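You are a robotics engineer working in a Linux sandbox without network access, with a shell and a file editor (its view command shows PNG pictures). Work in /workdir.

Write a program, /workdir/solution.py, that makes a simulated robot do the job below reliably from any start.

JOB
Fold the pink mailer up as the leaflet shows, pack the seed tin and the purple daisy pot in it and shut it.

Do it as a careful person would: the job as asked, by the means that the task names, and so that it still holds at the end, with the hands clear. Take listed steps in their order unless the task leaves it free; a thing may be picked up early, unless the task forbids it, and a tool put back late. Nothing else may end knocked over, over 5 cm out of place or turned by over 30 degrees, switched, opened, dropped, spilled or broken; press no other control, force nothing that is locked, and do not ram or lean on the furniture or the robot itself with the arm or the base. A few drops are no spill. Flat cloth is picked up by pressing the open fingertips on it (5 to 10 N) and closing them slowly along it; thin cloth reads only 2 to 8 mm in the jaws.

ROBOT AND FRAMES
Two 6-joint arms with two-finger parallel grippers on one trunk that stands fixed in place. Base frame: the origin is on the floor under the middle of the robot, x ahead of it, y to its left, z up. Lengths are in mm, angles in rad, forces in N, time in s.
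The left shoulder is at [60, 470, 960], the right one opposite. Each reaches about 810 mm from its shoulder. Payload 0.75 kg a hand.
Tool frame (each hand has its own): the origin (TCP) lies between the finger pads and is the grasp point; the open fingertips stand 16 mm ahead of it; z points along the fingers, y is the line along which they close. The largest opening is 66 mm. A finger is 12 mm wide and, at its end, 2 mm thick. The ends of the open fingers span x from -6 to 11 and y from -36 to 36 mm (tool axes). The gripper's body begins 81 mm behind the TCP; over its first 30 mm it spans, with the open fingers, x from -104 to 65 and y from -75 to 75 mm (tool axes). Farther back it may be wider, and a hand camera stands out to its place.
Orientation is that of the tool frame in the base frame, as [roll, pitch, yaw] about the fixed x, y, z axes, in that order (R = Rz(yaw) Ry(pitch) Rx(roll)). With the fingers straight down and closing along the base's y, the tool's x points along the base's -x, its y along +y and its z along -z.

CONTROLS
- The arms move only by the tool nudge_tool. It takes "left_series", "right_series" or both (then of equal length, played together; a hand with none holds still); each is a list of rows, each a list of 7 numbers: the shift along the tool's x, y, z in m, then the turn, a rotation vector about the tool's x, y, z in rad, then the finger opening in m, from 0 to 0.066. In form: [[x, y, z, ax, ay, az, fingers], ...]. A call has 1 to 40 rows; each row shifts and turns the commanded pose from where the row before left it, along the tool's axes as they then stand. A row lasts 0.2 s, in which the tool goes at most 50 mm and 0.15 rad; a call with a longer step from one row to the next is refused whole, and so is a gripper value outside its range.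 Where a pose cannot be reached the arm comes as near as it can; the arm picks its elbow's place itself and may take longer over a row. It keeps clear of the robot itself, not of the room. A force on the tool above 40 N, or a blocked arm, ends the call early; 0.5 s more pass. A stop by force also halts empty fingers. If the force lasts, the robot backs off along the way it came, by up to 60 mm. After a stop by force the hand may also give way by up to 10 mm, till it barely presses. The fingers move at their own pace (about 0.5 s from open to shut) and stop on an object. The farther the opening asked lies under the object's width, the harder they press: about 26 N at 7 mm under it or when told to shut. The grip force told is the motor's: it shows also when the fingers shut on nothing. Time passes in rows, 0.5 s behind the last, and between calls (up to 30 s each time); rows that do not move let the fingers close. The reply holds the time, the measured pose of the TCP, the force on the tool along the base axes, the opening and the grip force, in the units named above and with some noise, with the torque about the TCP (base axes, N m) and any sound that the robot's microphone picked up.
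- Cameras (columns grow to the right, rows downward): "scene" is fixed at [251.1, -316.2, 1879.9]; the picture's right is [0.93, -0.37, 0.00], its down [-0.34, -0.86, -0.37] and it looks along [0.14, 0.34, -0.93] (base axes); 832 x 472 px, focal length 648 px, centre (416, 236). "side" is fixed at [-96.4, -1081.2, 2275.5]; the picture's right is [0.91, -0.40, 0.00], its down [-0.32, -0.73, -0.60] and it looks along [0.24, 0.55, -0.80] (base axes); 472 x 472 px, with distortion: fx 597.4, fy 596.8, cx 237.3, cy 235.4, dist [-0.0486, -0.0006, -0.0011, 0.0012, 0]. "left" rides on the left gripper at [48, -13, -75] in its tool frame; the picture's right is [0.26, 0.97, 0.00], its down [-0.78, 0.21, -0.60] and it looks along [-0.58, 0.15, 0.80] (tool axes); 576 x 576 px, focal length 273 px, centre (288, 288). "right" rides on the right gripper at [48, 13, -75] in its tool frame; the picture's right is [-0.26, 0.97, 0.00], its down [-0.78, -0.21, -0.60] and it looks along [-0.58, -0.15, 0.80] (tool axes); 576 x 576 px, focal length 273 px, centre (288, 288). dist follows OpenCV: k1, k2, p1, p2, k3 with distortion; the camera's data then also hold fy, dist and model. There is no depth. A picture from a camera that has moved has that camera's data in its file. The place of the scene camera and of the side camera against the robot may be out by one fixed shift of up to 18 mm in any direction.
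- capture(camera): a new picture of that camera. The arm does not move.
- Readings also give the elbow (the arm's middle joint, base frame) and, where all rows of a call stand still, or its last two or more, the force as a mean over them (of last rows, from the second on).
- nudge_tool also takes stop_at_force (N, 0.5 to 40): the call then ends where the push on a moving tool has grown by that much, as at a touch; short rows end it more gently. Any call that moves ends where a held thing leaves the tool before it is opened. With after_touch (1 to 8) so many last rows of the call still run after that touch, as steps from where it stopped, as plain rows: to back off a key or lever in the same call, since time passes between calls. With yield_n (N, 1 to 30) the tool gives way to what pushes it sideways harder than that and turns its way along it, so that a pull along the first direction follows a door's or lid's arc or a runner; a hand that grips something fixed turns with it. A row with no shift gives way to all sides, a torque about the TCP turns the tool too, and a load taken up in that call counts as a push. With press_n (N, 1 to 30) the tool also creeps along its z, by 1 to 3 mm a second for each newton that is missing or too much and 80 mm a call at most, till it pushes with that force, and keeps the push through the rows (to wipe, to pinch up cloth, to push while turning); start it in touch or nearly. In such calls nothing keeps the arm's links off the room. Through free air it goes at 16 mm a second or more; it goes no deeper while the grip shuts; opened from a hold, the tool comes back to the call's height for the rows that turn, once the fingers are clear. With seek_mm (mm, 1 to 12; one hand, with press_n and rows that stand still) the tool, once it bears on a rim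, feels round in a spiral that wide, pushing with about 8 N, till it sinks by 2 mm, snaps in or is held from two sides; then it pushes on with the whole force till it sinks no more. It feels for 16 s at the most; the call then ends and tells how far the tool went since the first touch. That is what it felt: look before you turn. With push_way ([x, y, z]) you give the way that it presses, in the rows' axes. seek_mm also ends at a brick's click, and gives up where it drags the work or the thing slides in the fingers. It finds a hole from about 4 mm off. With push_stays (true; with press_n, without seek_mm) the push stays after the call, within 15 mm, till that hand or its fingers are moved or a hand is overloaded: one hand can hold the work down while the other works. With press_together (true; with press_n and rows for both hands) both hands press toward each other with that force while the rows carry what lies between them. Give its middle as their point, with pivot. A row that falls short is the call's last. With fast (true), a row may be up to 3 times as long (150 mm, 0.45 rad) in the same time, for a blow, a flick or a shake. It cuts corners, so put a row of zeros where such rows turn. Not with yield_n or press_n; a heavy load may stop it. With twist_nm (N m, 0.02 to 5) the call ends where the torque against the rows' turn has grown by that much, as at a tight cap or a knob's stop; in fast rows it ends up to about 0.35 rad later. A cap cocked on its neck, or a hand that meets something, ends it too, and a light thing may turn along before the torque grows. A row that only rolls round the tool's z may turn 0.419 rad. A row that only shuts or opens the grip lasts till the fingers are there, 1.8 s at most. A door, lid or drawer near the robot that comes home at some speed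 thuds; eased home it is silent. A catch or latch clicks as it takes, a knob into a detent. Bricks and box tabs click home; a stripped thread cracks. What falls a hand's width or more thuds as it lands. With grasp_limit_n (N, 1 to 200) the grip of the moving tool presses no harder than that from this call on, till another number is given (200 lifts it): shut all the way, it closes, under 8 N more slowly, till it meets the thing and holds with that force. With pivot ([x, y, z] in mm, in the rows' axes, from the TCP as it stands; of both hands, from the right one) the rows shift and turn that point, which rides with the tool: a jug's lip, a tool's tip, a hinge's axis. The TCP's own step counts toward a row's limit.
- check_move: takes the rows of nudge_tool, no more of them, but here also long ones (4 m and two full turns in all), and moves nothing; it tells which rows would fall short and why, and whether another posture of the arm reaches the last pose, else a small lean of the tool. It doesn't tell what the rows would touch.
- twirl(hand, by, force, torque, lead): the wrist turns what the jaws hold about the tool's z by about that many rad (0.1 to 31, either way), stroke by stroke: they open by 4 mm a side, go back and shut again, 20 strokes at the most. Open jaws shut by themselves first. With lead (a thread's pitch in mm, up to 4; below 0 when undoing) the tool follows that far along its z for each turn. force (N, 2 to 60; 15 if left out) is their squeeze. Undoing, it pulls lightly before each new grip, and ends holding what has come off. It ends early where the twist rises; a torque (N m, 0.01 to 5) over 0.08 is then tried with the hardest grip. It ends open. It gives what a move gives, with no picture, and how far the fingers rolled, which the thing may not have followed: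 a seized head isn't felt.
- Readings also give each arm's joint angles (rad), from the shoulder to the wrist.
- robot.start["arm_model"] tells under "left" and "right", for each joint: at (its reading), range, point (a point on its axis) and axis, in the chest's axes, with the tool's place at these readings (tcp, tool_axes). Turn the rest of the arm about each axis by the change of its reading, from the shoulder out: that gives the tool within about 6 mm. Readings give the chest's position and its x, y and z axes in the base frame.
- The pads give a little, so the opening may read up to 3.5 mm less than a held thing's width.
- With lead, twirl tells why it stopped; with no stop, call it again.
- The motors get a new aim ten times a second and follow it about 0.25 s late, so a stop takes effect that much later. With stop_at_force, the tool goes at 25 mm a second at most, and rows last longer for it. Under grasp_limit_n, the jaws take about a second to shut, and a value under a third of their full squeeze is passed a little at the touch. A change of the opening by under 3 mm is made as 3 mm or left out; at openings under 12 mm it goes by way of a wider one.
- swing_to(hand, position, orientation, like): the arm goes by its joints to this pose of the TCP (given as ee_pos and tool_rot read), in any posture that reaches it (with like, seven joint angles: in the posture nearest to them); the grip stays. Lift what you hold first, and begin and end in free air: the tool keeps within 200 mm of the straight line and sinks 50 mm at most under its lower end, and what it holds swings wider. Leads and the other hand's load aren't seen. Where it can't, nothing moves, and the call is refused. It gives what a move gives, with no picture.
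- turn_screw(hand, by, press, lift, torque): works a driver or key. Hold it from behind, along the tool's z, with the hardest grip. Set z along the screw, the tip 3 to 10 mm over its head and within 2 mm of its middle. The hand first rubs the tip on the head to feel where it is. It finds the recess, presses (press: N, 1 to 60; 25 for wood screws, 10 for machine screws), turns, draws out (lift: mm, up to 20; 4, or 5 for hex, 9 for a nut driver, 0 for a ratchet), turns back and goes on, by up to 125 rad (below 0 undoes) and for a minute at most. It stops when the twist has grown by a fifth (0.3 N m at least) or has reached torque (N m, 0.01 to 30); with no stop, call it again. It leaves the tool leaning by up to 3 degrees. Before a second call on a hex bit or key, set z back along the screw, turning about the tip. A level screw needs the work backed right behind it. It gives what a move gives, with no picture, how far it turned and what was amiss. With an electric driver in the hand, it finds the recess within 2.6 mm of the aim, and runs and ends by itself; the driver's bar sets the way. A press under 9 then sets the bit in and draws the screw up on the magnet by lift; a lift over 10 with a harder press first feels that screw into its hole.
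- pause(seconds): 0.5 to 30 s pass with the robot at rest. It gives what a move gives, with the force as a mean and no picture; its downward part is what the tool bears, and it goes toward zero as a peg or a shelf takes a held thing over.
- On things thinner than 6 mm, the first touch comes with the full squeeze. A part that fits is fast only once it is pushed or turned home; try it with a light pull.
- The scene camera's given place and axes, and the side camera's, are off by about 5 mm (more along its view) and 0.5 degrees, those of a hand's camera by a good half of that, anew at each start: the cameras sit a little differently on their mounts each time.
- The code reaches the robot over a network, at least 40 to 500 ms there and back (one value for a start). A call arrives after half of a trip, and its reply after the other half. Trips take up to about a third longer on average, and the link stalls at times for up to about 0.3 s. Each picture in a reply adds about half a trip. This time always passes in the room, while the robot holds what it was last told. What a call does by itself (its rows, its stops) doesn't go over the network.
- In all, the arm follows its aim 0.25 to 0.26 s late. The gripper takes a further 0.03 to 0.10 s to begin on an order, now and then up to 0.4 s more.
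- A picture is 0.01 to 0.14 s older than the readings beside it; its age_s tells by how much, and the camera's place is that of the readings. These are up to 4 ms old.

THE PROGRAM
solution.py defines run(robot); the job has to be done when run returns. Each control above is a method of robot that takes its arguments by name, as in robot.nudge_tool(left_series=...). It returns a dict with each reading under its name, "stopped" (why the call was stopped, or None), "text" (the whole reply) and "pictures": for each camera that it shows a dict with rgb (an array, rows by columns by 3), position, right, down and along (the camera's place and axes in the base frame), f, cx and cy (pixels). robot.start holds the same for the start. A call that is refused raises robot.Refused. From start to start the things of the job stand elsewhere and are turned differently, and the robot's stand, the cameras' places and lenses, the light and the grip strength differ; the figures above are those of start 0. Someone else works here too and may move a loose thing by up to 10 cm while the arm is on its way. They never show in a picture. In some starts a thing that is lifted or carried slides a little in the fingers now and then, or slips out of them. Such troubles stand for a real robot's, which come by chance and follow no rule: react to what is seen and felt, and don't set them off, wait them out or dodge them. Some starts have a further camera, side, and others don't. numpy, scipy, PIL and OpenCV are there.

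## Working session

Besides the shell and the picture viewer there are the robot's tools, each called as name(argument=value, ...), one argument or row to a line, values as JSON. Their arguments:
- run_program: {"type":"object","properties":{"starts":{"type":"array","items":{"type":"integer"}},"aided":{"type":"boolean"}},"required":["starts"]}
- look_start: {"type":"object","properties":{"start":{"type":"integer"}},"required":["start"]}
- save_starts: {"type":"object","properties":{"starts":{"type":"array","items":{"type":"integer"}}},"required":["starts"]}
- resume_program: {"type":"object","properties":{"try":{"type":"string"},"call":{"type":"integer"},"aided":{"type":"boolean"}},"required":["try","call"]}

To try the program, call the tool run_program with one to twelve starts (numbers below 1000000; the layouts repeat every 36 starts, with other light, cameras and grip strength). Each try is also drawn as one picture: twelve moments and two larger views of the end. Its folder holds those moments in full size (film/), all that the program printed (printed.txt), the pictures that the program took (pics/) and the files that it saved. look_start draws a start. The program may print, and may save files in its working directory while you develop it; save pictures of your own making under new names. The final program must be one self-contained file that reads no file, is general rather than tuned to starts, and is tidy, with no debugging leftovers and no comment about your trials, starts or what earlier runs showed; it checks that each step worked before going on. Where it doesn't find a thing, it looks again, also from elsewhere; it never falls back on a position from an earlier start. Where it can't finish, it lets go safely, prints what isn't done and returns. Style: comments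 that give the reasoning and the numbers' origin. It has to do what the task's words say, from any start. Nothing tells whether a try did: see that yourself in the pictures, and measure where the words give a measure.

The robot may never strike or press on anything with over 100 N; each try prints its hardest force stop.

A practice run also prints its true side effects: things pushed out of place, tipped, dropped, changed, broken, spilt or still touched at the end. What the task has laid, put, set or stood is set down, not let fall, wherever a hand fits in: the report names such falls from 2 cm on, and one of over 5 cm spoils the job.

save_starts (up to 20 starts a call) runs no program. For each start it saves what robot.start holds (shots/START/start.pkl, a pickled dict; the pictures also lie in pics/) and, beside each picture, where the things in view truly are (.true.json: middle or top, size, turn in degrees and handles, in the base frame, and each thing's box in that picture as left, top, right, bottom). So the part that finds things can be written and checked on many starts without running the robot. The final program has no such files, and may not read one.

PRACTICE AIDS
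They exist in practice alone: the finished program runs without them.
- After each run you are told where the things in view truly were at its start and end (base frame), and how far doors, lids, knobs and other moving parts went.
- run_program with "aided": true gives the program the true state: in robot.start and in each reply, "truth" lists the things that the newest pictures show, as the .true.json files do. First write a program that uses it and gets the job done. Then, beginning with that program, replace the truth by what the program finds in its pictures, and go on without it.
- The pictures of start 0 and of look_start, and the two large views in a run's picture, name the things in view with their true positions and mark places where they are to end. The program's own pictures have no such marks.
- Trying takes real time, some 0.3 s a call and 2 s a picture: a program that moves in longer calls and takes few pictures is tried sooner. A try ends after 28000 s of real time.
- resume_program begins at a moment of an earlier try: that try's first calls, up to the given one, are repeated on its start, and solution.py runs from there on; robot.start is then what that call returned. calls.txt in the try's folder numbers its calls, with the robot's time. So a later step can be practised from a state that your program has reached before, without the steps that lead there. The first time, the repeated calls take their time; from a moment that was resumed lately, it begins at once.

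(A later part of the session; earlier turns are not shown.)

View /workdir/tmp/sheet0.png

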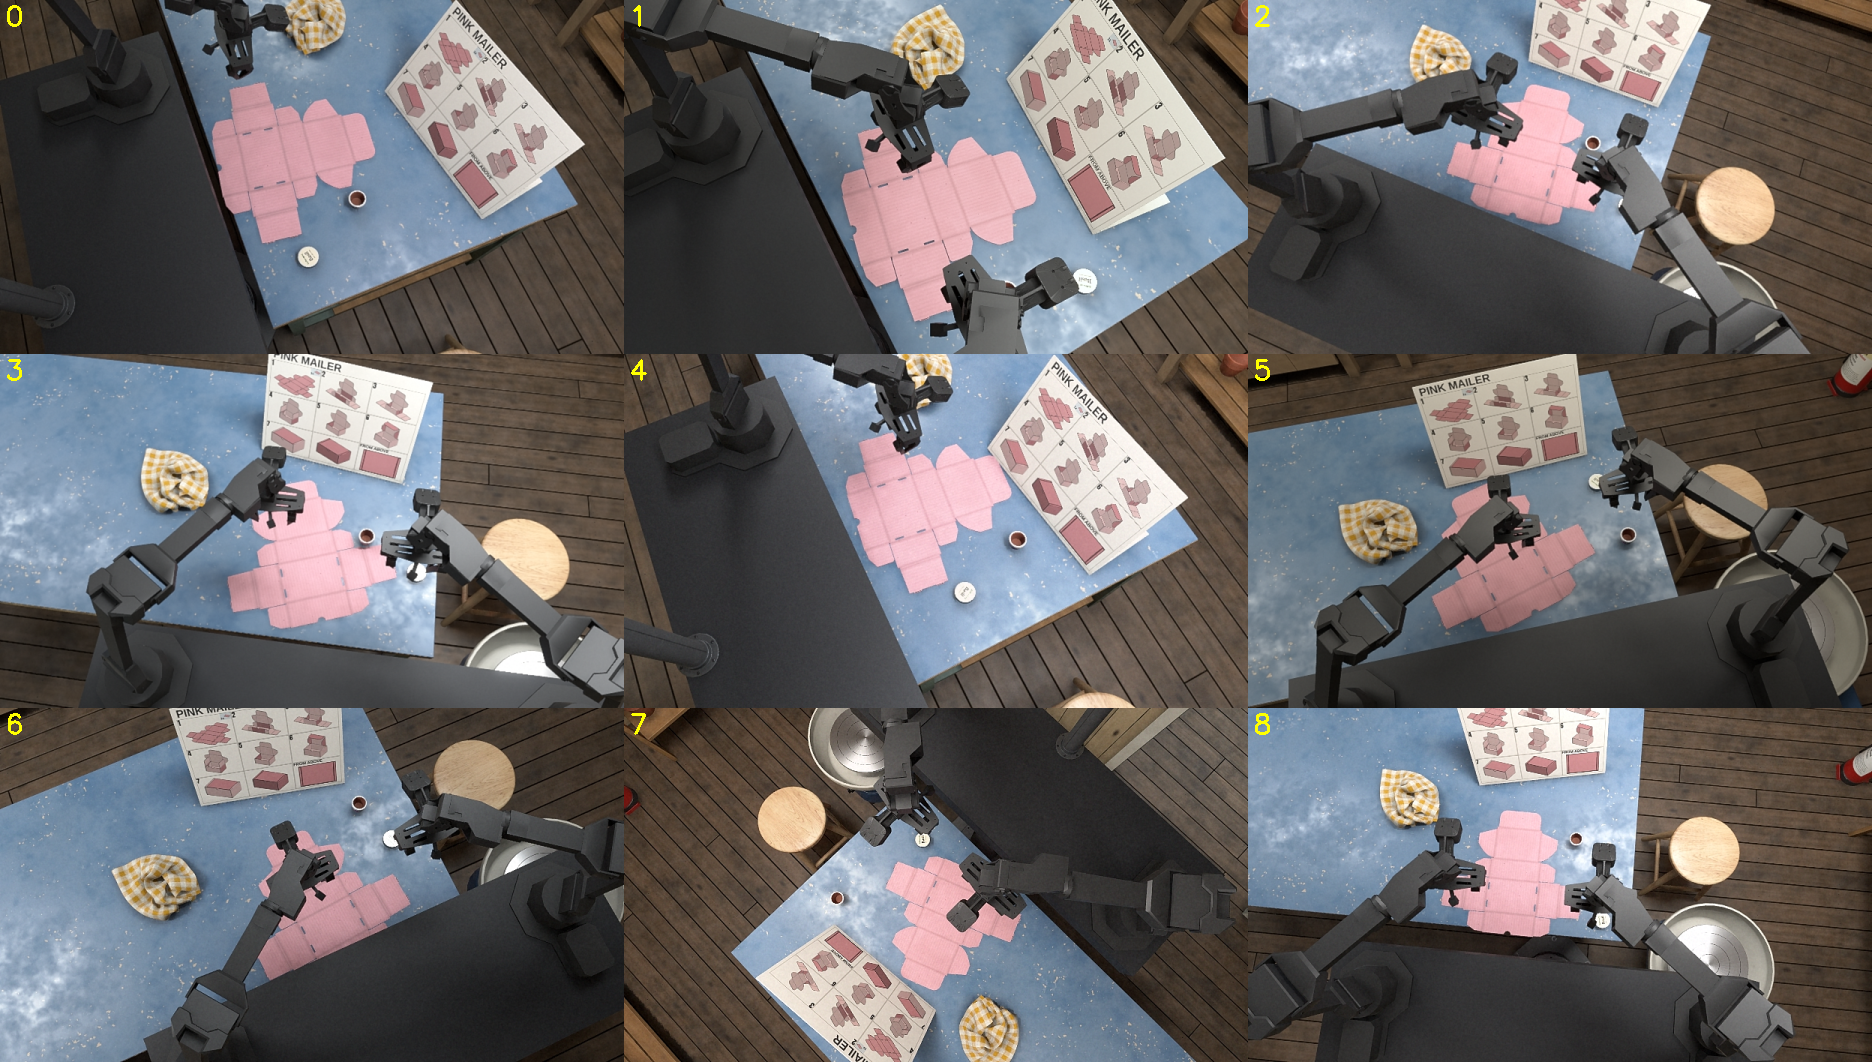

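View /workdir/tmp/leaf0.png

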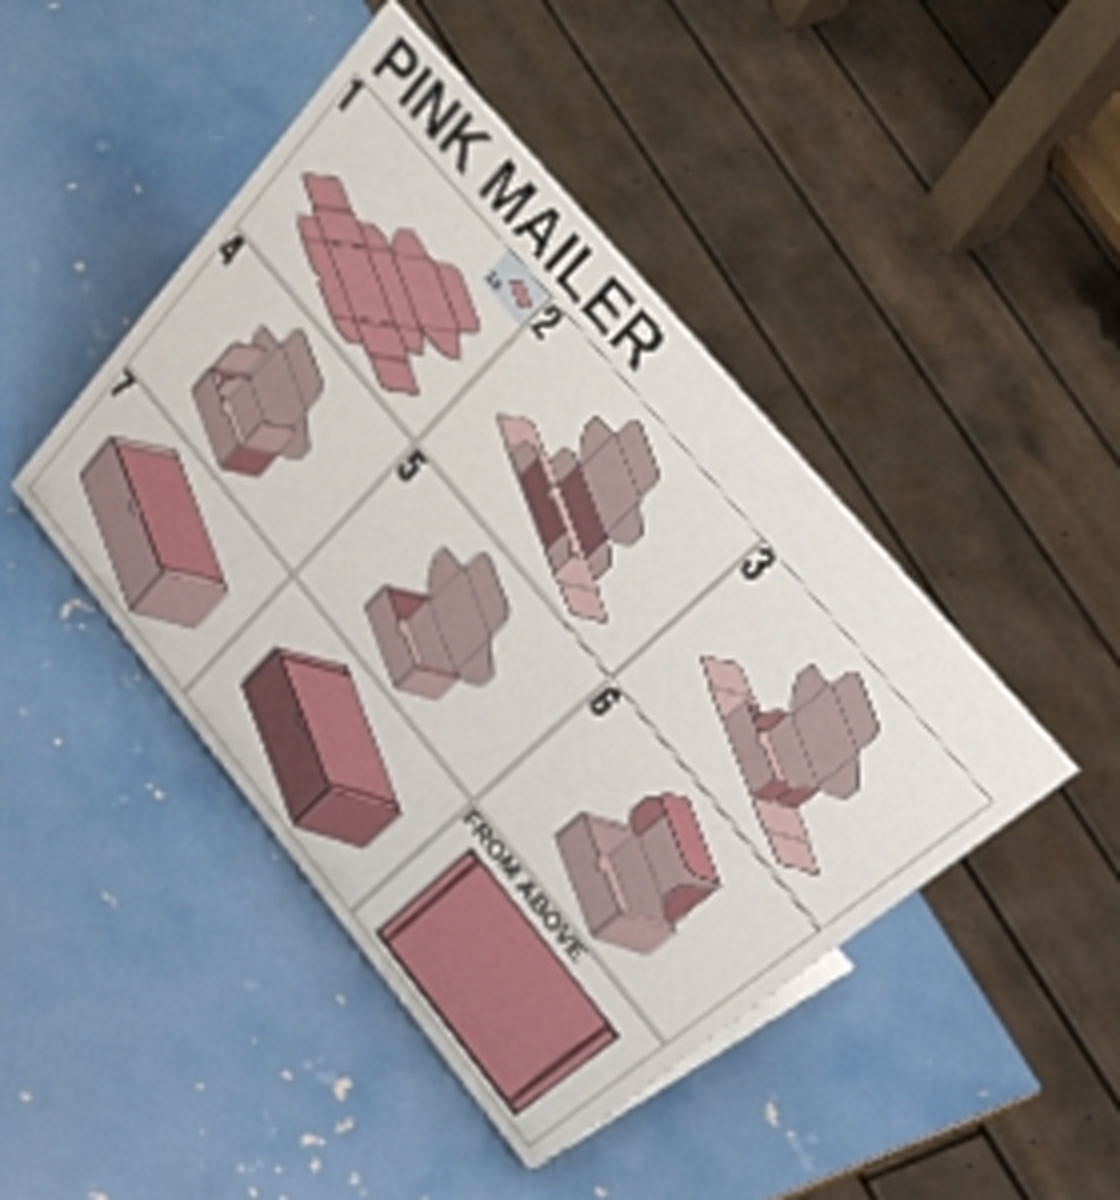

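View /workdir/tmp/blank0.png

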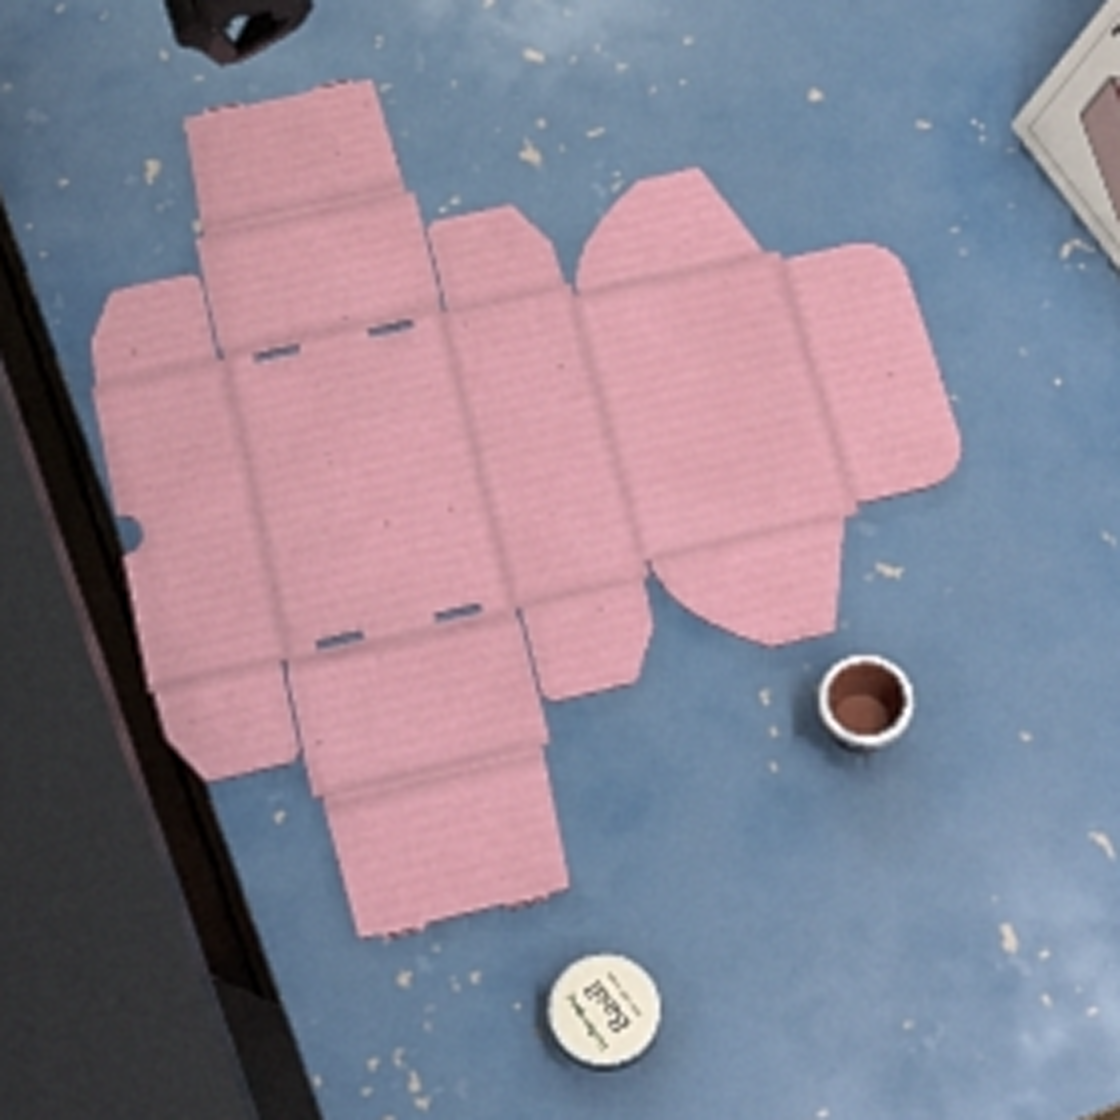

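```bash
cd /workdir; pip list 2>/dev/null | head -60; cat > solution.py <<'E'
import time, numpy as np
def run(robot):
    print([m for m in dir(robot) if not m.startswith('_')])
    def show(r):
        print(r['text']); print('KEYS',list(r.keys()), list(r.get('pictures',{}).keys())); print()
    t=time.time()
    show(robot.nudge_tool(left_series=[[0,0,0,0,0,0,0.066]]*2)); print(time.time()-t)
    show(robot.nudge_tool(left_series=[[0,0,0.02,0,0,0,0.0]]*3)); print(time.time()-t)
    show(robot.nudge_tool(left_series=[[0,0,0,0,0,0,0.0]]*2)); print(time.time()-t)
    show(robot.check_move(left_series=[[0,0,0.02,0,0,0,0.0],[0,0,1.0,0,0,0,0]]))
    r=robot.capture(camera='left'); show(r); print(time.time()-t)
    print(r.get('truth'))
    show(robot.pause(seconds=1))
    show(robot.nudge_tool(left_series=[[0,0,-0.02,0,0,0,0.0]]*3)); print(time.time()-t)
E
```

```text
(no output)
```

run_program(
  starts=[0],
  aided=true,
)

```text
start 0: the program ran to its end; ended at 8 s after 7 calls; force stops 0; side effects: none; picture: runs/003_start0/film.png
truly, at the start (base frame, mm): pink mailer middle [319.0, 202.0, 741.0], turned -98.0 degrees; seed tin middle [332.0, -81.0, 749.0], turned 105.0 degrees; pink mailer inside top [323.0, 201.0, 743.0], turned -98.0 degrees; purple daisy pot middle [492.0, 3.0, 758.0], turned 118.0 degrees; pink mailer left outer wall middle [335.0, 317.0, 741.0], turned to -0.0 degrees (shut 90.0, open 0.0); pink mailer left wall top middle [340.0, 353.0, 741.0], turned to 0.0 degrees (shut 90.0, open 0.0); pink mailer left inner wall middle [344.0, 387.0, 741.0], turned to 0.0 degrees (shut 90.0, open 0.0); pink mailer left front ear middle [249.0, 316.0, 741.0], turned to -0.0 degrees (shut 90.0, open 0.0); pink mailer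 left back ear middle [418.0, 294.0, 741.0], turned to 0.0 degrees (shut 90.0, open 0.0); pink mailer front wall middle [234.0, 213.0, 741.0], turned to 0.0 degrees (shut 90.0, open 0.0); pink mailer back wall middle [405.0, 190.0, 741.0], turned to -0.0 degrees (shut 90.0, open 0.0); pink mailer left lid wing middle [502.0, 274.0, 741.0], turned to 0.0 degrees (shut 90.0, open 0.0); pink mailer lid middle [489.0, 179.0, 741.0], turned to -0.0 degrees (shut 90.0, open 0.0); pink mailer right front ear middle [221.0, 110.0, 741.0], turned to -0.0 degrees (shut 90.0, open 0.0); pink mailer right outer wall middle [304.0, 87.0, 741.0], turned to -0.0 degrees (shut 90.0, open 0.0); pink mailer right back ear middle [390.0, 88.0, 741.0], turned to 0.0 degrees (shut 90.0, open 0.0)
truly, at the end (base frame, mm): pink mailer middle [319.0, 202.0, 741.0], turned -98.0 degrees; seed tin middle [332.0, -81.0, 749.0], turned 105.0 degrees; pink mailer inside top [323.0, 201.0, 743.0], turned -98.0 degrees; purple daisy pot middle [492.0, 3.0, 758.0], turned 118.0 degrees; pink mailer left outer wall middle [335.0, 317.0, 741.0], turned to -0.0 degrees (shut 90.0, open 0.0); pink mailer left wall top middle [340.0, 353.0, 741.0], turned to 0.0 degrees (shut 90.0, open 0.0); pink mailer left inner wall middle [344.0, 387.0, 741.0], turned to 0.0 degrees (shut 90.0, open 0.0); pink mailer left front ear middle [249.0, 316.0, 741.0], turned to -0.0 degrees (shut 90.0, open 0.0); pink mailer left back ear middle [418.0, 294.0, 741.0], turned to 0.0 degrees (shut 90.0, open 0.0); pink mailer front wall middle [234.0, 213.0, 741.0], turned to 0.0 degrees (shut 90.0, open 0.0); pink mailer back wall middle [405.0, 190.0, 741.0], turned to -0.0 degrees (shut 90.0, open 0.0); pink mailer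 left lid wing middle [502.0, 274.0, 741.0], turned to 0.0 degrees (shut 90.0, open 0.0); pink mailer lid middle [489.0, 179.0, 741.0], turned to -0.0 degrees (shut 90.0, open 0.0); pink mailer right front ear middle [221.0, 110.0, 741.0], turned to -0.0 degrees (shut 90.0, open 0.0); pink mailer right outer wall middle [304.0, 87.0, 741.0], turned to -0.0 degrees (shut 90.0, open 0.0); pink mailer right back ear middle [390.0, 88.0, 741.0], turned to 0.0 degrees (shut 90.0, open 0.0)
truly, parts that move: pink mailer left outer wall turns from 90 (shut) to 0 (open) degrees: -0 at the start, -0 to -0 on the way, -0 at the end; pink mailer left wall top turns from 90 (shut) to 0 (open) degrees: 0 at the start, 0 to 0 on the way, 0 at the end; pink mailer left inner wall turns from 90 (shut) to 0 (open) degrees: 0 at the start, 0 to 0 on the way, 0 at the end; pink mailer left front ear turns from 90 (shut) to 0 (open) degrees: -0 at the start, -0 to -0 on the way, -0 at the end; pink mailer left back ear turns from 90 (shut) to 0 (open) degrees: 0 at the start, 0 to 0 on the way, 0 at the end; pink mailer front wall turns from 90 (shut) to 0 (open) degrees: 0 at the start, 0 to 0 on the way, 0 at the end; pink mailer back wall turns from 90 (shut) to 0 (open) degrees: -0 at the start, -0 to -0 on the way, -0 at the end; pink mailer left lid wing turns from 90 (shut) to 0 (open) degrees: 0 at the start, 0 to 0 on the way, 0 at the end
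'turns', 'axis': [-0.99, 0.13, 0.0], 'pivot': [395.0, 111.0, 741.0], 'now': 0.0, 'shut_open': [90.0, 0.0]}]
time: 6.4
left_ee_pos: [321.7, 313.4, 942.7]
left_tool_rot: [3.138, -0.007, 3.14]
left_contact_force: [0.2, -0.1, 2.5]
left_mean force: [0.06, -0.1, 1.38]
left_torque: [0.0, 0.05, 0.01]
left_width: 0.0
left_gripper_force: 20.9
left_joint angles: [0.539, -0.091, 0.0, 2.079, 0.002, 1.161, 0.536]
left_elbow: [87.9, 453.0, 1263.9]
right_ee_pos: [383.5, -631.1, 984.5]
right_tool_rot: [3.129, -0.026, 3.141]
right_contact_force: [-0.3, -0.4, -0.7]
right_mean force: [-0.33, 0.2, -0.01]
right_torque: [-0.05, -0.06, 0.01]
right_width: 66.1
right_gripper_force: 0.1
right_joint angles: [-0.461, 0.056, 0.0, 1.758, -0.002, 1.358, -0.461]
right_elbow: [128.2, -504.1, 1256.0]
chest position: [0.1, 0.0, 959.9]
chest axes: [[1.0, 0.0, 0.0], [0.0, 1.0, 0.0], [0.0, 0.0, 1.0]]
KEYS ['stopped', 'text', 'time', 'left_ee_pos', 'left_tool_rot', 'left_contact_force', 'left_mean force', 'left_torque', 'left_width', 'left_gripper_force', 'left_joint angles', 'left_elbow', 'right_ee_pos', 'right_tool_rot', 'right_contact_force', 'right_mean force', 'right_torque', 'right_width', 'right_gripper_force', 'right_joint angles', 'right_elbow', 'chest position', 'chest axes', 'truth', 'pictures'] []

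time: 7.7
left_ee_pos: [319.7, 314.8, 994.6]
left_tool_rot: [3.128, -0.026, 3.141]
left_contact_force: [0.6, -0.1, -3.5]
left_torque: [-0.06, -0.08, -0.02]
left_width: 0.0
left_gripper_force: 20.7
left_joint angles: [0.538, -0.141, 0.0, 1.951, 0.002, 1.361, 0.536]
left_elbow: [74.9, 461.0, 1265.0]
right_ee_pos: [383.5, -631.1, 984.5]
right_tool_rot: [3.129, -0.026, 3.141]
right_contact_force: [0.1, 0.1, -0.2]
right_torque: [-0.06, -0.04, -0.02]
right_width: 66.1
right_gripper_force: 0.1
right_joint angles: [-0.461, 0.056, 0.0, 1.758, -0.002, 1.358, -0.461]
right_elbow: [128.2, -504.1, 1256.0]
left joints allow a turn about the tool's z of: [3.491, -2.443]
chest position: [0.1, 0.0, 959.9]
chest axes: [[1.0, 0.0, 0.0], [0.0, 1.0, 0.0], [0.0, 0.0, 1.0]]
KEYS ['stopped', 'text', 'time', 'left_ee_pos', 'left_tool_rot', 'left_contact_force', 'left_torque', 'left_width', 'left_gripper_force', 'left_joint angles', 'left_elbow', 'right_ee_pos', 'right_tool_rot', 'right_contact_force', 'right_torque', 'right_width', 'right_gripper_force', 'right_joint angles', 'right_elbow', "left joints allow a turn about the tool's z of", 'chest position', 'chest axes', 'truth', 'pictures'] []

5.061259031295776
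```

```bash
cd /workdir; ls -R runs/003_start0; cat runs/003_start0/calls.txt; grep -v -E "^(right_|chest|left_elbow|left_torque|left_joint a)" runs/003_start0/printed.txt | cut -c1-420
```

```text
runs/003_start0:
calls.txt
film
film.png
pics
printed.txt
solution.py

runs/003_start0/film:
00_0s.png
01_0s.png
02_0s.png
03_6s.png
04_6s.png
05_6s.png
06_6s.png
07_6s.png
08_6s.png
09_8s.png
10_8s.png
11_8s.png

runs/003_start0/pics:
000_left.json
000_left.png
000_right.json
000_right.png
000_scene.json
000_scene.png
000_side.json
000_side.png
005_left.json
005_left.png
1 1.1 s nudge_tool
2 2.9 s nudge_tool
3 4.1 s nudge_tool
4 4.3 s check_move
5 4.5 s capture
6 6.4 s pause
7 7.7 s nudge_tool
['Refused', 'start']
time: 1.1
left_ee_pos: [321.3, 314.3, 1000.7]
left_tool_rot: [3.136, -0.012, 3.14]
left_contact_force: [0.4, 0.1, 0.4]
left_mean force: [0.12, 0.0, -0.29]
left_width: 66.1
left_gripper_force: 0.1
left joints allow a turn about the tool's z of: [3.491, -2.443]
KEYS ['stopped', 'text', 'time', 'left_ee_pos', 'left_tool_rot', 'left_contact_force', 'left_mean force', 'left_torque', 'left_width', 'left_gripper_force', 'left_joint angles', 'left_elbow', 'right_ee_pos', 'right_tool_rot', 'right_contact_force', 'right_mean force', 'right_torque', 'right_width', 'right_gripper_force', 'right_joint angles', 'right_elbow', "left joints allow a turn about the tool's z of", 'chest pos

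0.6400043964385986
time: 2.9
left_ee_pos: [322.0, 313.2, 943.1]
left_tool_rot: [3.14, -0.005, 3.14]
left_contact_force: [0.4, -1.1, 2.4]
left_width: 0.0
left_gripper_force: 20.0
left joints allow a turn about the tool's z of: [3.491, -2.443]
KEYS ['stopped', 'text', 'time', 'left_ee_pos', 'left_tool_rot', 'left_contact_force', 'left_torque', 'left_width', 'left_gripper_force', 'left_joint angles', 'left_elbow', 'right_ee_pos', 'right_tool_rot', 'right_contact_force', 'right_torque', 'right_width', 'right_gripper_force', 'right_joint angles', 'right_elbow', "left joints allow a turn about the tool's z of", 'chest position', 'chest axes', 'truth', 'picture

1.6590569019317627
time: 4.1
left_ee_pos: [321.9, 313.3, 943.0]
left_tool_rot: [3.14, -0.005, 3.14]
left_contact_force: [1.7, 0.1, 1.3]
left_mean force: [0.28, -0.04, 2.39]
left_width: 0.0
left_gripper_force: 19.9
left joints allow a turn about the tool's z of: [3.491, -2.443]
KEYS ['stopped', 'text', 'time', 'left_ee_pos', 'left_tool_rot', 'left_contact_force', 'left_mean force', 'left_torque', 'left_width', 'left_gripper_force', 'left_joint angles', 'left_elbow', 'right_ee_pos', 'right_tool_rot', 'right_contact_force', 'right_mean force', 'right_torque', 'right_width', 'right_gripper_force', 'right_joint angles', 'right_elbow', "left joints allow a turn about the tool's z of", 'chest pos

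2.3206868171691895
left hand would fall short: row 2 (row 2: joint 2 at its end (1 is at the shoulder); short by 584.0 mm and 0.0 rad; no clear posture reaches the last pose from here)
KEYS ['stopped', 'text', 'left hand would fall short', 'truth', 'pictures'] []

taken
KEYS ['stopped', 'text', 'taken', 'truth', 'pictures'] ['left']

3.1484334468841553
[{'name': 'pink mailer', 'centre': [319.0, 202.0, 741.0], 'size': [166.0, 108.0, 3.0], 'yaw': -98.0, 'tilt': 0, 'foot_top_z': [740.0, 743.0]}, {'name': 'seed tin', 'centre': [332.0, -81.0, 749.0], 'size': [50.0, 50.0, 18.0], 'yaw': 105.0, 'tilt': 0, 'foot_top_z': [740.0, 758.0]}, {'name': 'pink mailer inside', 'top': [323.0, 201.0, 743.0], 'size': [122.0, 81.0], 'yaw': -98.0}, {'name': 'purple daisy pot', 'centre': [
time: 6.4
left_ee_pos: [321.7, 313.4, 942.7]
left_tool_rot: [3.138, -0.007, 3.14]
left_contact_force: [0.2, -0.1, 2.5]
left_mean force: [0.06, -0.1, 1.38]
left_width: 0.0
left_gripper_force: 20.9
KEYS ['stopped', 'text', 'time', 'left_ee_pos', 'left_tool_rot', 'left_contact_force', 'left_mean force', 'left_torque', 'left_width', 'left_gripper_force', 'left_joint angles', 'left_elbow', 'right_ee_pos', 'right_tool_rot', 'right_contact_force', 'right_mean force', 'right_torque', 'right_width', 'right_gripper_force', 'right_joint angles', 'right_elbow', 'chest position', 'chest axes', 'truth', 'pictures'] []

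time: 7.7
left_ee_pos: [319.7, 314.8, 994.6]
left_tool_rot: [3.128, -0.026, 3.141]
left_contact_force: [0.6, -0.1, -3.5]
left_width: 0.0
left_gripper_force: 20.7
left joints allow a turn about the tool's z of: [3.491, -2.443]
KEYS ['stopped', 'text', 'time', 'left_ee_pos', 'left_tool_rot', 'left_contact_force', 'left_torque', 'left_width', 'left_gripper_force', 'left_joint angles', 'left_elbow', 'right_ee_pos', 'right_tool_rot', 'right_contact_force', 'right_torque', 'right_width', 'right_gripper_force', 'right_joint angles', 'right_elbow', "left joints allow a turn about the tool's z of", 'chest position', 'chest axes', 'truth', 'picture

5.061259031295776
```

```bash
cd /workdir; mkdir -p dev; cat > dev/lib0.py <<'E'
import time, numpy as np, pickle
from scipy.spatial.transform import Rotation as Rot
np.set_printoptions(precision=1, suppress=True, linewidth=200)
def unit(v):
    v=np.asarray(v,float); return v/np.linalg.norm(v)
def rpy(r): return Rot.from_euler('xyz',r).as_matrix()
def rv(v): return Rot.from_rotvec(v).as_matrix()
def logR(R): return Rot.from_matrix(R).as_rotvec()
def frame(z,y=None,x=None):
    z=unit(z)
    if y is not None:
        y=np.asarray(y,float); y=unit(y-z*(y@z)); x=np.cross(y,z)
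    else:
        x=np.asarray(x,float); x=unit(x-z*(x@z)); y=np.cross(z,x)
    return np.column_stack([x,y,z])
class Bot:
    def __init__(s,robot):
        s.robot=robot; s.r=robot.start; s.truth=robot.start.get('truth'); s.log=[]
        s.cmd={h:s.pose(h) for h in('left','right')}
        s.w={h:min(66,max(0,s.r[h+'_width'])) for h in s.cmd}
    def pose(s,h): return np.array(s.r[h+'_ee_pos'],float),rpy(s.r[h+'_tool_rot'])
    def rows(s,h,wps,n_each):
        rows=[]; p,R=s.cmd[h]; w=s.w[h]
        for (q,Q,w2),n in zip(wps,n_each):
            q=p if q is None else np.asarray(q,float); Q=R if Q is None else Q; w2=w if w2 is None else w2
            p0,R0=p,R; d=logR(R0.T@Q); w0=w
            for k in range(1,n+1):
                p2=p0+(q-p0)*k/n; R2=R0@rv(d*k/n)
                rows.append([*(R.T@(p2-p)/1000),*logR(R.T@R2),w2/1000]); p,R=p2,R2
            w=w2
        s.cmd[h]=(p,R); s.w[h]=w
        return [[float(x) for x in r] for r in rows]
    def go(s,step=30,turn=0.12,**kw):
        W={h:kw.pop(h) for h in('left','right') if h in kw}
        for h in W:
            if isinstance(W[h],tuple): W[h]=[W[h]]
            W[h]=[tuple(x)+(None,)*(3-len(x)) for x in W[h]]
        m=max(len(v) for v in W.values()); ns=[1]*m
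        for h,wps in W.items():
            wps+= [(None,None,None)]*(m-len(wps))
            p,R=s.cmd[h]
            for i,(q,Q,_) in enumerate(wps):
                q=p if q is None else np.asarray(q,float); Q=R if Q is None else Q
                ns[i]=max(ns[i],int(np.ceil(np.linalg.norm(q-p)/step)),int(np.ceil(np.linalg.norm(logR(R.T@Q))/turn))); p,R=q,Q
        rows={h:s.rows(h,W[h],ns) for h in W}
        for i in range(0,sum(ns),40):
            s.r=s.robot.nudge_tool(**{h+'_series':rows[h][i:i+40] for h in W},**kw)
            s.truth=s.r.get('truth')
            if s.r['stopped']: print('STOPPED',s.r['stopped']); break
        return s.r
    def settle(s,tol=1.0,n=4,**T):
        for i in range(n):
            mv={}
            for h,(q,Q) in T.items():
                p,R=s.pose(h); c,C=s.cmd[h]
                if np.linalg.norm(q-p)>tol: mv[h]=(c+(q-p),Q@R.T@C)
            if not mv: break
            s.go(**mv)
    def show(s,tag=''):
        o=tag
        for h in s.cmd:
            p,R=s.pose(h); c,C=s.cmd[h]
            o+=f" | {h[0]} p{p} e{p-c} a{np.degrees(logR(R@C.T))} F{np.array(s.r[h+'_contact_force'])} w{s.r[h+'_width']}"
        print(o)
    def cap(s,c):
        r=s.robot.capture(camera=c); s.truth=r.get('truth'); return r['pictures'][c]
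    def T(s): return {t['name'].replace('pink mailer ',''):t for t in s.truth}
    def angles(s):
        T=s.T(); m=T.get('pink mailer')
        print('   ',m and (m['centre'],m['yaw'],m['tilt']),{''.join(w[0] for w in k.split()):t['now'] for k,t in T.items() if 'now' in t and abs(t['now'])>0.5})
E
cat > dev/e1.py <<'E'
def run(robot):
    B=Bot(robot); B.show('start')
    D=frame([0,0,-1],y=[0,1,0])
    # is the command kept between calls?
    for i in range(8):
        B.go(left=(B.cmd['left'][0]+[0,0,2],)); B.show('up2')
    for i in range(4):
        B.go(left=(B.cmd['left'][0]+[0,2,0],)); B.show('y2')
    B.go(left=([300,350,1000],D),right=([300,-350,1000],D)); B.show('apart')
    B.cap('scene'); B.angles(); print(list(B.T()))
    # blank from above
    Rl=frame([-0.58,0,-0.8],y=[0,1,0])
    for p in ([300,0,880],[440,0,880],[330,120,830]):
        B.go(left=(p,Rl)); B.show('view'); B.cap('left')
    B.go(left=([500,30,950],frame([0.3,0,-0.8],y=[0,1,0]))); B.cap('left')
    # right hand seen by the left camera
    B.go(left=([330,150,950],frame([0,-1,-0.75],x=[0,0,-1])))
    B.go(right=([330,-30,900],frame([0,0,-1],y=[0,1,0]),0)); B.show('hand'); B.cap('left')
    B.go(right=([330,-30,900],frame([0,0,-1],y=[-1,0,0]),0)); B.show('hand'); B.cap('left')
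    B.go(right=(None,None,66)); B.go(right=(None,None,66)); B.show('hand'); B.cap('left')
    B.cap('right')
    B.go(right=(None,None,0)); B.go(right=(None,None,0)); B.cap('right')
E
cat dev/lib0.py dev/e1.py > solution.py
```

```text
(no output)
```

run_program(
  starts=[12],
  aided=true,
)

```text
start 12: the program ran to its end; ended at 42 s after 34 calls; force stops 0; side effects: none; picture: runs/004_start12/film.png
truly, at the start (base frame, mm): pink mailer middle [301.0, 15.0, 741.0], turned -87.0 degrees; seed tin middle [578.0, -105.0, 749.0], turned -116.0 degrees; pink mailer inside top [305.0, 15.0, 743.0], turned -87.0 degrees; purple daisy pot middle [452.0, -187.0, 758.0], turned -37.0 degrees; pink mailer right inner wall middle [312.0, -172.0, 741.0], turned to 0.0 degrees (shut 90.0, open 0.0); pink mailer right wall top middle [309.0, -137.0, 741.0], turned to 0.0 degrees (shut 90.0, open 0.0); pink mailer right back ear middle [392.0, -84.0, 741.0], turned to 0.0 degrees (shut 90.0, open 0.0); pink mailer left outer wall middle [294.0, 131.0, 741.0], turned to -0.0 degrees (shut 90.0, open 0.0); pink mailer left front ear middle [210.0, 114.0, 741.0], turned to -0.0 degrees (shut 90.0, open 0.0); pink mailer left wall top middle [292.0, 167.0, 741.0], turned to 0.0 degrees (shut 90.0, open 0.0); pink mailer right outer wall middle [307.0, -101.0, 741.0], turned to -0.0 degrees (shut 90.0, open 0.0); pink mailer right lid wing middle [477.0, -71.0, 741.0], turned to 0.0 degrees (shut 90.0, open 0.0); pink mailer front wall middle [215.0, 10.0, 741.0], turned to -0.0 degrees (shut 90.0, open 0.0); pink mailer left back ear middle [379.0, 124.0, 741.0], turned to 0.0 degrees (shut 90.0, open 0.0); pink mailer left inner wall middle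 [290.0, 202.0, 741.0], turned to 0.0 degrees (shut 90.0, open 0.0); pink mailer back wall middle [387.0, 20.0, 741.0], turned to -0.0 degrees (shut 90.0, open 0.0)
truly, at the end (base frame, mm): pink mailer middle [301.0, 15.0, 741.0], turned -87.0 degrees; seed tin middle [578.0, -105.0, 749.0], turned -116.0 degrees; pink mailer inside top [305.0, 15.0, 743.0], turned -87.0 degrees; purple daisy pot middle [452.0, -187.0, 758.0], turned -37.0 degrees; pink mailer right outer wall middle [307.0, -101.0, 741.0], turned to -0.0 degrees (shut 90.0, open 0.0); pink mailer back wall middle [387.0, 20.0, 741.0], turned to -0.0 degrees (shut 90.0, open 0.0); pink mailer right back ear middle [392.0, -84.0, 741.0], turned to 0.0 degrees (shut 90.0, open 0.0); pink mailer right wall top middle [309.0, -137.0, 741.0], turned to 0.0 degrees (shut 90.0, open 0.0); pink mailer front wall middle [215.0, 10.0, 741.0], turned to -0.0 degrees (shut 90.0, open 0.0); pink mailer right front ear middle [222.0, -94.0, 741.0], turned to -0.0 degrees (shut 90.0, open 0.0); pink mailer left front ear middle [210.0, 114.0, 741.0], turned to -0.0 degrees (shut 90.0, open 0.0); pink mailer right inner wall middle [312.0, -172.0, 741.0], turned to 0.0 degrees (shut 90.0, open 0.0); pink mailer lid middle [472.0, 25.0, 741.0], turned to -0.0 degrees (shut 90.0, open 0.0); pink mailer right lid wing middle [477.0, -71.0, 741.0], turned to 0.0 degrees (shut 90.0, open 0.0); pink mailer left wall top middle [292.0, 167.0, 741.0], turned to 0.0 degrees (shut 90.0, open 0.0); pink mailer left outer wall middle [294.0, 131.0, 741.0], turned to -0.0 degrees (shut 90.0, open 0.0)
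truly, parts that move: pink mailer right inner wall turns from 90 (shut) to 0 (open) degrees: 0 at the start, 0 to 0 on the way, 0 at the end; pink mailer right wall top turns from 90 (shut) to 0 (open) degrees: 0 at the start, 0 to 0 on the way, 0 at the end; pink mailer right back ear turns from 90 (shut) to 0 (open) degrees: 0 at the start, 0 to 0 on the way, 0 at the end; pink mailer left outer wall turns from 90 (shut) to 0 (open) degrees: -0 at the start, -0 to -0 on the way, -0 at the end; pink mailer left front ear turns from 90 (shut) to 0 (open) degrees: -0 at the start, -0 to -0 on the way, -0 at the end; pink mailer left wall top turns from 90 (shut) to 0 (open) degrees: 0 at the start, 0 to 0 on the way, 0 at the end; pink mailer right outer wall turns from 90 (shut) to 0 (open) degrees: -0 at the start, -0 to -0 on the way, -0 at the end; pink mailer right lid wing turns from 90 (shut) to 0 (open) degrees: 0 at the start, 0 to 0 on the way, 0 at the end
 0.2 0.1] a[ 0.2  0.1 -0. ] F[-0.2  0.2 -0.5] w66.0
up2 | l p[ 275.6   86.2 1079.6] e[-0.5  1.5 -0.5] a[-0.1 -0.1  0. ] F[-2.6  6.1 -3.3] w66.0 | r p[ 428.6 -311.   973.5] e[0.  0.2 0.2] a[ 0.2  0.1 -0. ] F[-0.2 -0.2 -0.3] w66.0
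y2 | l p[ 275.5   86.4 1079.7] e[-0.6 -0.3 -0.4] a[-0.  -0.1 -0.1] F[-1.3  1.3 -1.8] w66.0 | r p[ 428.8 -312.1  973.5] e[ 0.2 -0.9  0.2] a[-0.  -0.  -0.1] F[1.5 0.7 0.4] w66.0
y2 | l p[ 276.    87.5 1078.5] e[-0.1 -1.2 -1.6] a[ 0.2 -0.  -0.1] F[ 3.1 -7.   3.1] w66.0 | r p[ 428.8 -312.1  973.6] e[ 0.2 -0.9  0.3] a[-0.1 -0.  -0.1] F[-1.   0.5 -0.7] w66.0
y2 | l p[ 276.    88.6 1076. ] e[-0.1 -2.1 -4.1] a[ 0.5  0.2 -0.1] F[ 4.6 -7.5  4. ] w66.0 | r p[ 428.8 -312.1  973.6] e[ 0.2 -0.9  0.3] a[-0.1 -0.  -0.1] F[-1.2 -0.4  0.2] w66.0
y2 | l p[ 276.2   90.9 1074.2] e[ 0.1 -1.8 -5.9] a[0.6 0.3 0.1] F[ 4.2 -9.2  4. ] w66.0 | r p[ 428.8 -312.1  973.6] e[ 0.2 -0.9  0.3] a[-0.1 -0.  -0.1] F[-1.3 -0.6 -0.3] w66.0
apart | l p[300.4 348.6 998.6] e[ 0.4 -1.4 -1.4] a[-0.2  0.3 -0.1] F[ 3.7 -2.7  0.6] w66.0 | r p[ 302.6 -350.   999.6] e[ 2.6  0.  -0.4] a[0.1 0.  0.2] F[4.1 2.8 0.9] w66.0
    ([301.0, 15.0, 741.0], -87.0, 0) {}
['pink mailer', 'seed tin', 'inside', 'purple daisy pot', 'left inner wall', 'right inner wall', 'left wall top', 'right wall top', 'left outer wall', 'left back ear', 'right outer wall', 'left front ear', 'right front ear', 'right back ear', 'left lid wing', 'tea towel']
view | l p[300.3  -0.1 883.1] e[ 0.3 -0.1  3.1] a[ 0.  -0.4 -0. ] F[-8.4 11.   0.7] w66.0 | r p[ 301.8 -350.7  999.2] e[ 1.8 -0.7 -0.8] a[-0.   0.1  0.2] F[4.  1.8 0.5] w66.0
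view | l p[319.2   1.1 883.1] e[-120.8    1.1    3.1] a[-0.3 -0.2  0.3] F[-2.   1.8  1.6] w66.0 | r p[ 301.6 -350.7  999.1] e[ 1.6 -0.7 -0.9] a[-0.   0.1  0.2] F[3.6 1.4 0.5] w66.0
view | l p[210.7 120.1 824.7] e[-119.3    0.1   -5.3] a[0.5 0.3 0.1] F[ 5.5 -5.1 -3.4] w66.0 | r p[ 301.3 -350.9  999. ] e[ 1.3 -0.9 -1. ] a[-0.   0.1  0.2] F[4.  0.9 0. ] w66.0
hand | l p[208.3 149.9 948.6] e[-121.7   -0.1   -1.4] a[-0.3 -0.1  0.1] F[ 1.9 -3.2 -1.1] w66.0 | r p[329.9 -32.1 899.2] e[-0.1 -2.1 -0.8] a[-0.3 -0.3  0.1] F[-4.6 -7.5 -1.7] w0.0
hand | l p[208.  150.2 948.5] e[-122.     0.2   -1.5] a[-0.3 -0.   0.2] F[ 2.3 -3.4 -1.4] w66.0 | r p[331.  -31.4 899.4] e[ 1.  -1.4 -0.6] a[-0.5 -0.3 -0.3] F[-5.2 -8.1 -1.5] w0.0
hand | l p[207.9 150.3 948.6] e[-122.1    0.3   -1.4] a[-0.3 -0.   0.2] F[ 2.2 -3.3 -1.6] w66.0 | r p[331.3 -31.4 899.6] e[ 1.3 -1.4 -0.4] a[-0.6 -0.4 -0.2] F[-4.2 -6.9 -0.1] w65.7
```

```bash
cd /workdir; head -16 runs/004_start12/printed.txt; ls runs/004_start12/pics; cat runs/004_start12/calls.txt | tr '\n' ';'; cat > dev/mont.py <<'E'
import sys,cv2,numpy as np
out=sys.argv[1]; cols=int(sys.argv[2]); sc=float(sys.argv[3]); fs=sys.argv[4:]
ims=[cv2.imread(f) for f in fs]
ims=[cv2.resize(i,None,fx=sc,fy=sc,interpolation=cv2.INTER_AREA if sc<1 else cv2.INTER_CUBIC) for i in ims]
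H=max(i.shape[0] for i in ims); W=max(i.shape[1] for i in ims); rows=-(-len(ims)//cols)
M=np.zeros((rows*H,cols*W,3),np.uint8)
for k,(i,f) in enumerate(zip(ims,fs)):
    cv2.putText(i,f.split('/')[-1][:-4],(4,16),0,0.5,(0,255,255),1)
    M[k//cols*H:k//cols*H+i.shape[0],k%cols*W:k%cols*W+i.shape[1]]=i
cv2.imwrite(out,M)
E
python3 dev/mont.py tmp/a.png 3 1 $(ls runs/004_start12/pics/*.png | grep -v 000_ | tail -9)
```

```text
start | l p[ 276.1   84.7 1064.1] e[0. 0. 0.] a[0. 0. 0.] F[-0.6 -0.2  0.1] w66.0 | r p[ 428.6 -311.2  973.3] e[0. 0. 0.] a[0. 0. 0.] F[-0.4 -0.1 -0.7] w66.0
up2 | l p[ 276.3   85.6 1064.8] e[ 0.2  0.9 -1.3] a[ 0.2 -0.  -0. ] F[-1.6  3.7 -2.8] w66.0 | r p[ 428.5 -311.   973.3] e[-0.1  0.2  0. ] a[ 0.2  0.1 -0. ] F[-0.8  0.8 -1. ] w66.0
up2 | l p[ 276.5   85.1 1066.9] e[ 0.4  0.4 -1.2] a[-0.  -0.1 -0.1] F[-2.9  6.2 -4. ] w66.0 | r p[ 428.5 -311.   973.3] e[-0.1  0.2  0. ] a[ 0.2  0.1 -0. ] F[ 0.3  0.3 -0.2] w66.0
up2 | l p[ 276.3   85.4 1069.3] e[ 0.2  0.7 -0.8] a[-0.  -0.1 -0.1] F[-3.1  5.3 -3.3] w66.0 | r p[ 428.5 -311.   973.4] e[-0.1  0.2  0.1] a[ 0.2  0.1 -0. ] F[-1.6 -0.1 -0.8] w66.0
up2 | l p[ 276.1   85.6 1070.5] e[ 0.   0.9 -1.6] a[-0.  -0.1 -0.1] F[-3.4  5.3 -3.9] w66.0 | r p[ 428.6 -311.   973.4] e[0.  0.2 0.1] a[ 0.2  0.1 -0. ] F[-0.8 -0.2 -0.2] w66.0
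up2 | l p[ 276.1   85.4 1073.3] e[ 0.   0.7 -0.8] a[-0.1 -0.2 -0.1] F[-3.3  4.8 -4.2] w66.0 | r p[ 428.6 -311.   973.4] e[0.  0.2 0.1] a[ 0.2  0.1 -0. ] F[-0.4  0.  -0.2] w66.0
up2 | l p[ 276.    85.4 1076.7] e[-0.1  0.7  0.6] a[-0.2 -0.2 -0.1] F[-3.3  6.3 -4.4] w66.0 | r p[ 428.6 -311.   973.4] e[0.  0.2 0.1] a[ 0.2  0.1 -0. ] F[-1.3  0.1  0.1] w66.0
up2 | l p[ 275.7   86.2 1077.3] e[-0.4  1.5 -0.8] a[-0.  -0.1 -0.1] F[-2.8  4.8 -3.6] w66.0 | r p[ 428.6 -311.   973.4] e[0.  0.2 0.1] a[ 0.2  0.1 -0. ] F[-0.2  0.2 -0.5] w66.0
up2 | l p[ 275.6   86.2 1079.6] e[-0.5  1.5 -0.5] a[-0.1 -0.1  0. ] F[-2.6  6.1 -3.3] w66.0 | r p[ 428.6 -311.   973.5] e[0.  0.2 0.2] a[ 0.2  0.1 -0. ] F[-0.2 -0.2 -0.3] w66.0
y2 | l p[ 275.5   86.4 1079.7] e[-0.6 -0.3 -0.4] a[-0.  -0.1 -0.1] F[-1.3  1.3 -1.8] w66.0 | r p[ 428.8 -312.1  973.5] e[ 0.2 -0.9  0.2] a[-0.  -0.  -0.1] F[1.5 0.7 0.4] w66.0
y2 | l p[ 276.    87.5 1078.5] e[-0.1 -1.2 -1.6] a[ 0.2 -0.  -0.1] F[ 3.1 -7.   3.1] w66.0 | r p[ 428.8 -312.1  973.6] e[ 0.2 -0.9  0.3] a[-0.1 -0.  -0.1] F[-1.   0.5 -0.7] w66.0
y2 | l p[ 276.    88.6 1076. ] e[-0.1 -2.1 -4.1] a[ 0.5  0.2 -0.1] F[ 4.6 -7.5  4. ] w66.0 | r p[ 428.8 -312.1  973.6] e[ 0.2 -0.9  0.3] a[-0.1 -0.  -0.1] F[-1.2 -0.4  0.2] w66.0
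y2 | l p[ 276.2   90.9 1074.2] e[ 0.1 -1.8 -5.9] a[0.6 0.3 0.1] F[ 4.2 -9.2  4. ] w66.0 | r p[ 428.8 -312.1  973.6] e[ 0.2 -0.9  0.3] a[-0.1 -0.  -0.1] F[-1.3 -0.6 -0.3] w66.0
apart | l p[300.4 348.6 998.6] e[ 0.4 -1.4 -1.4] a[-0.2  0.3 -0.1] F[ 3.7 -2.7  0.6] w66.0 | r p[ 302.6 -350.   999.6] e[ 2.6  0.  -0.4] a[0.1 0.  0.2] F[4.1 2.8 0.9] w66.0
    ([301.0, 15.0, 741.0], -87.0, 0) {}
['pink mailer', 'seed tin', 'inside', 'purple daisy pot', 'left inner wall', 'right inner wall', 'left wall top', 'right wall top', 'left outer wall', 'left back ear', 'right outer wall', 'left front ear', 'right front ear', 'right back ear', 'left lid wing', 'tea towel']
000_left.json
000_left.png
000_right.json
000_right.png
000_scene.json
000_scene.png
000_side.json
000_side.png
016_scene.json
016_scene.png
018_left.json
018_left.png
020_left.json
020_left.png
023_left.json
023_left.png
026_left.json
026_left.png
030_left.json
030_left.png
032_left.json
032_left.png
036_left.json
036_left.png
037_right.json
037_right.png
040_right.json
040_right.png
1 0.9 s nudge_tool;2 1.8 s nudge_tool;3 2.9 s nudge_tool;4 3.9 s nudge_tool;5 4.8 s nudge_tool;6 5.8 s nudge_tool;7 6.7 s nudge_tool;8 7.6 s nudge_tool;9 8.6 s nudge_tool;10 9.5 s nudge_tool;11 10.4 s nudge_tool;12 11.4 s nudge_tool;13 14.1 s nudge_tool;14 14.3 s capture;15 17.9 s nudge_tool;16 18.1 s capture;17 19.2 s nudge_tool;18 19.4 s capture;19 21.7 s nudge_tool;20 21.9 s capture;21 24.6 s nudge_tool;22 24.8 s capture;23 28.5 s nudge_tool;24 31.6 s nudge_tool;25 31.8 s capture;26 35.5 s nudge_tool;27 35.7 s capture;28 37.2 s nudge_tool;29 38.1 s nudge_tool;30 38.4 s capture;31 38.7 s capture;32 40.2 s nudge_tool;33 41.1 s nudge_tool;34 41.3 s capture;
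```

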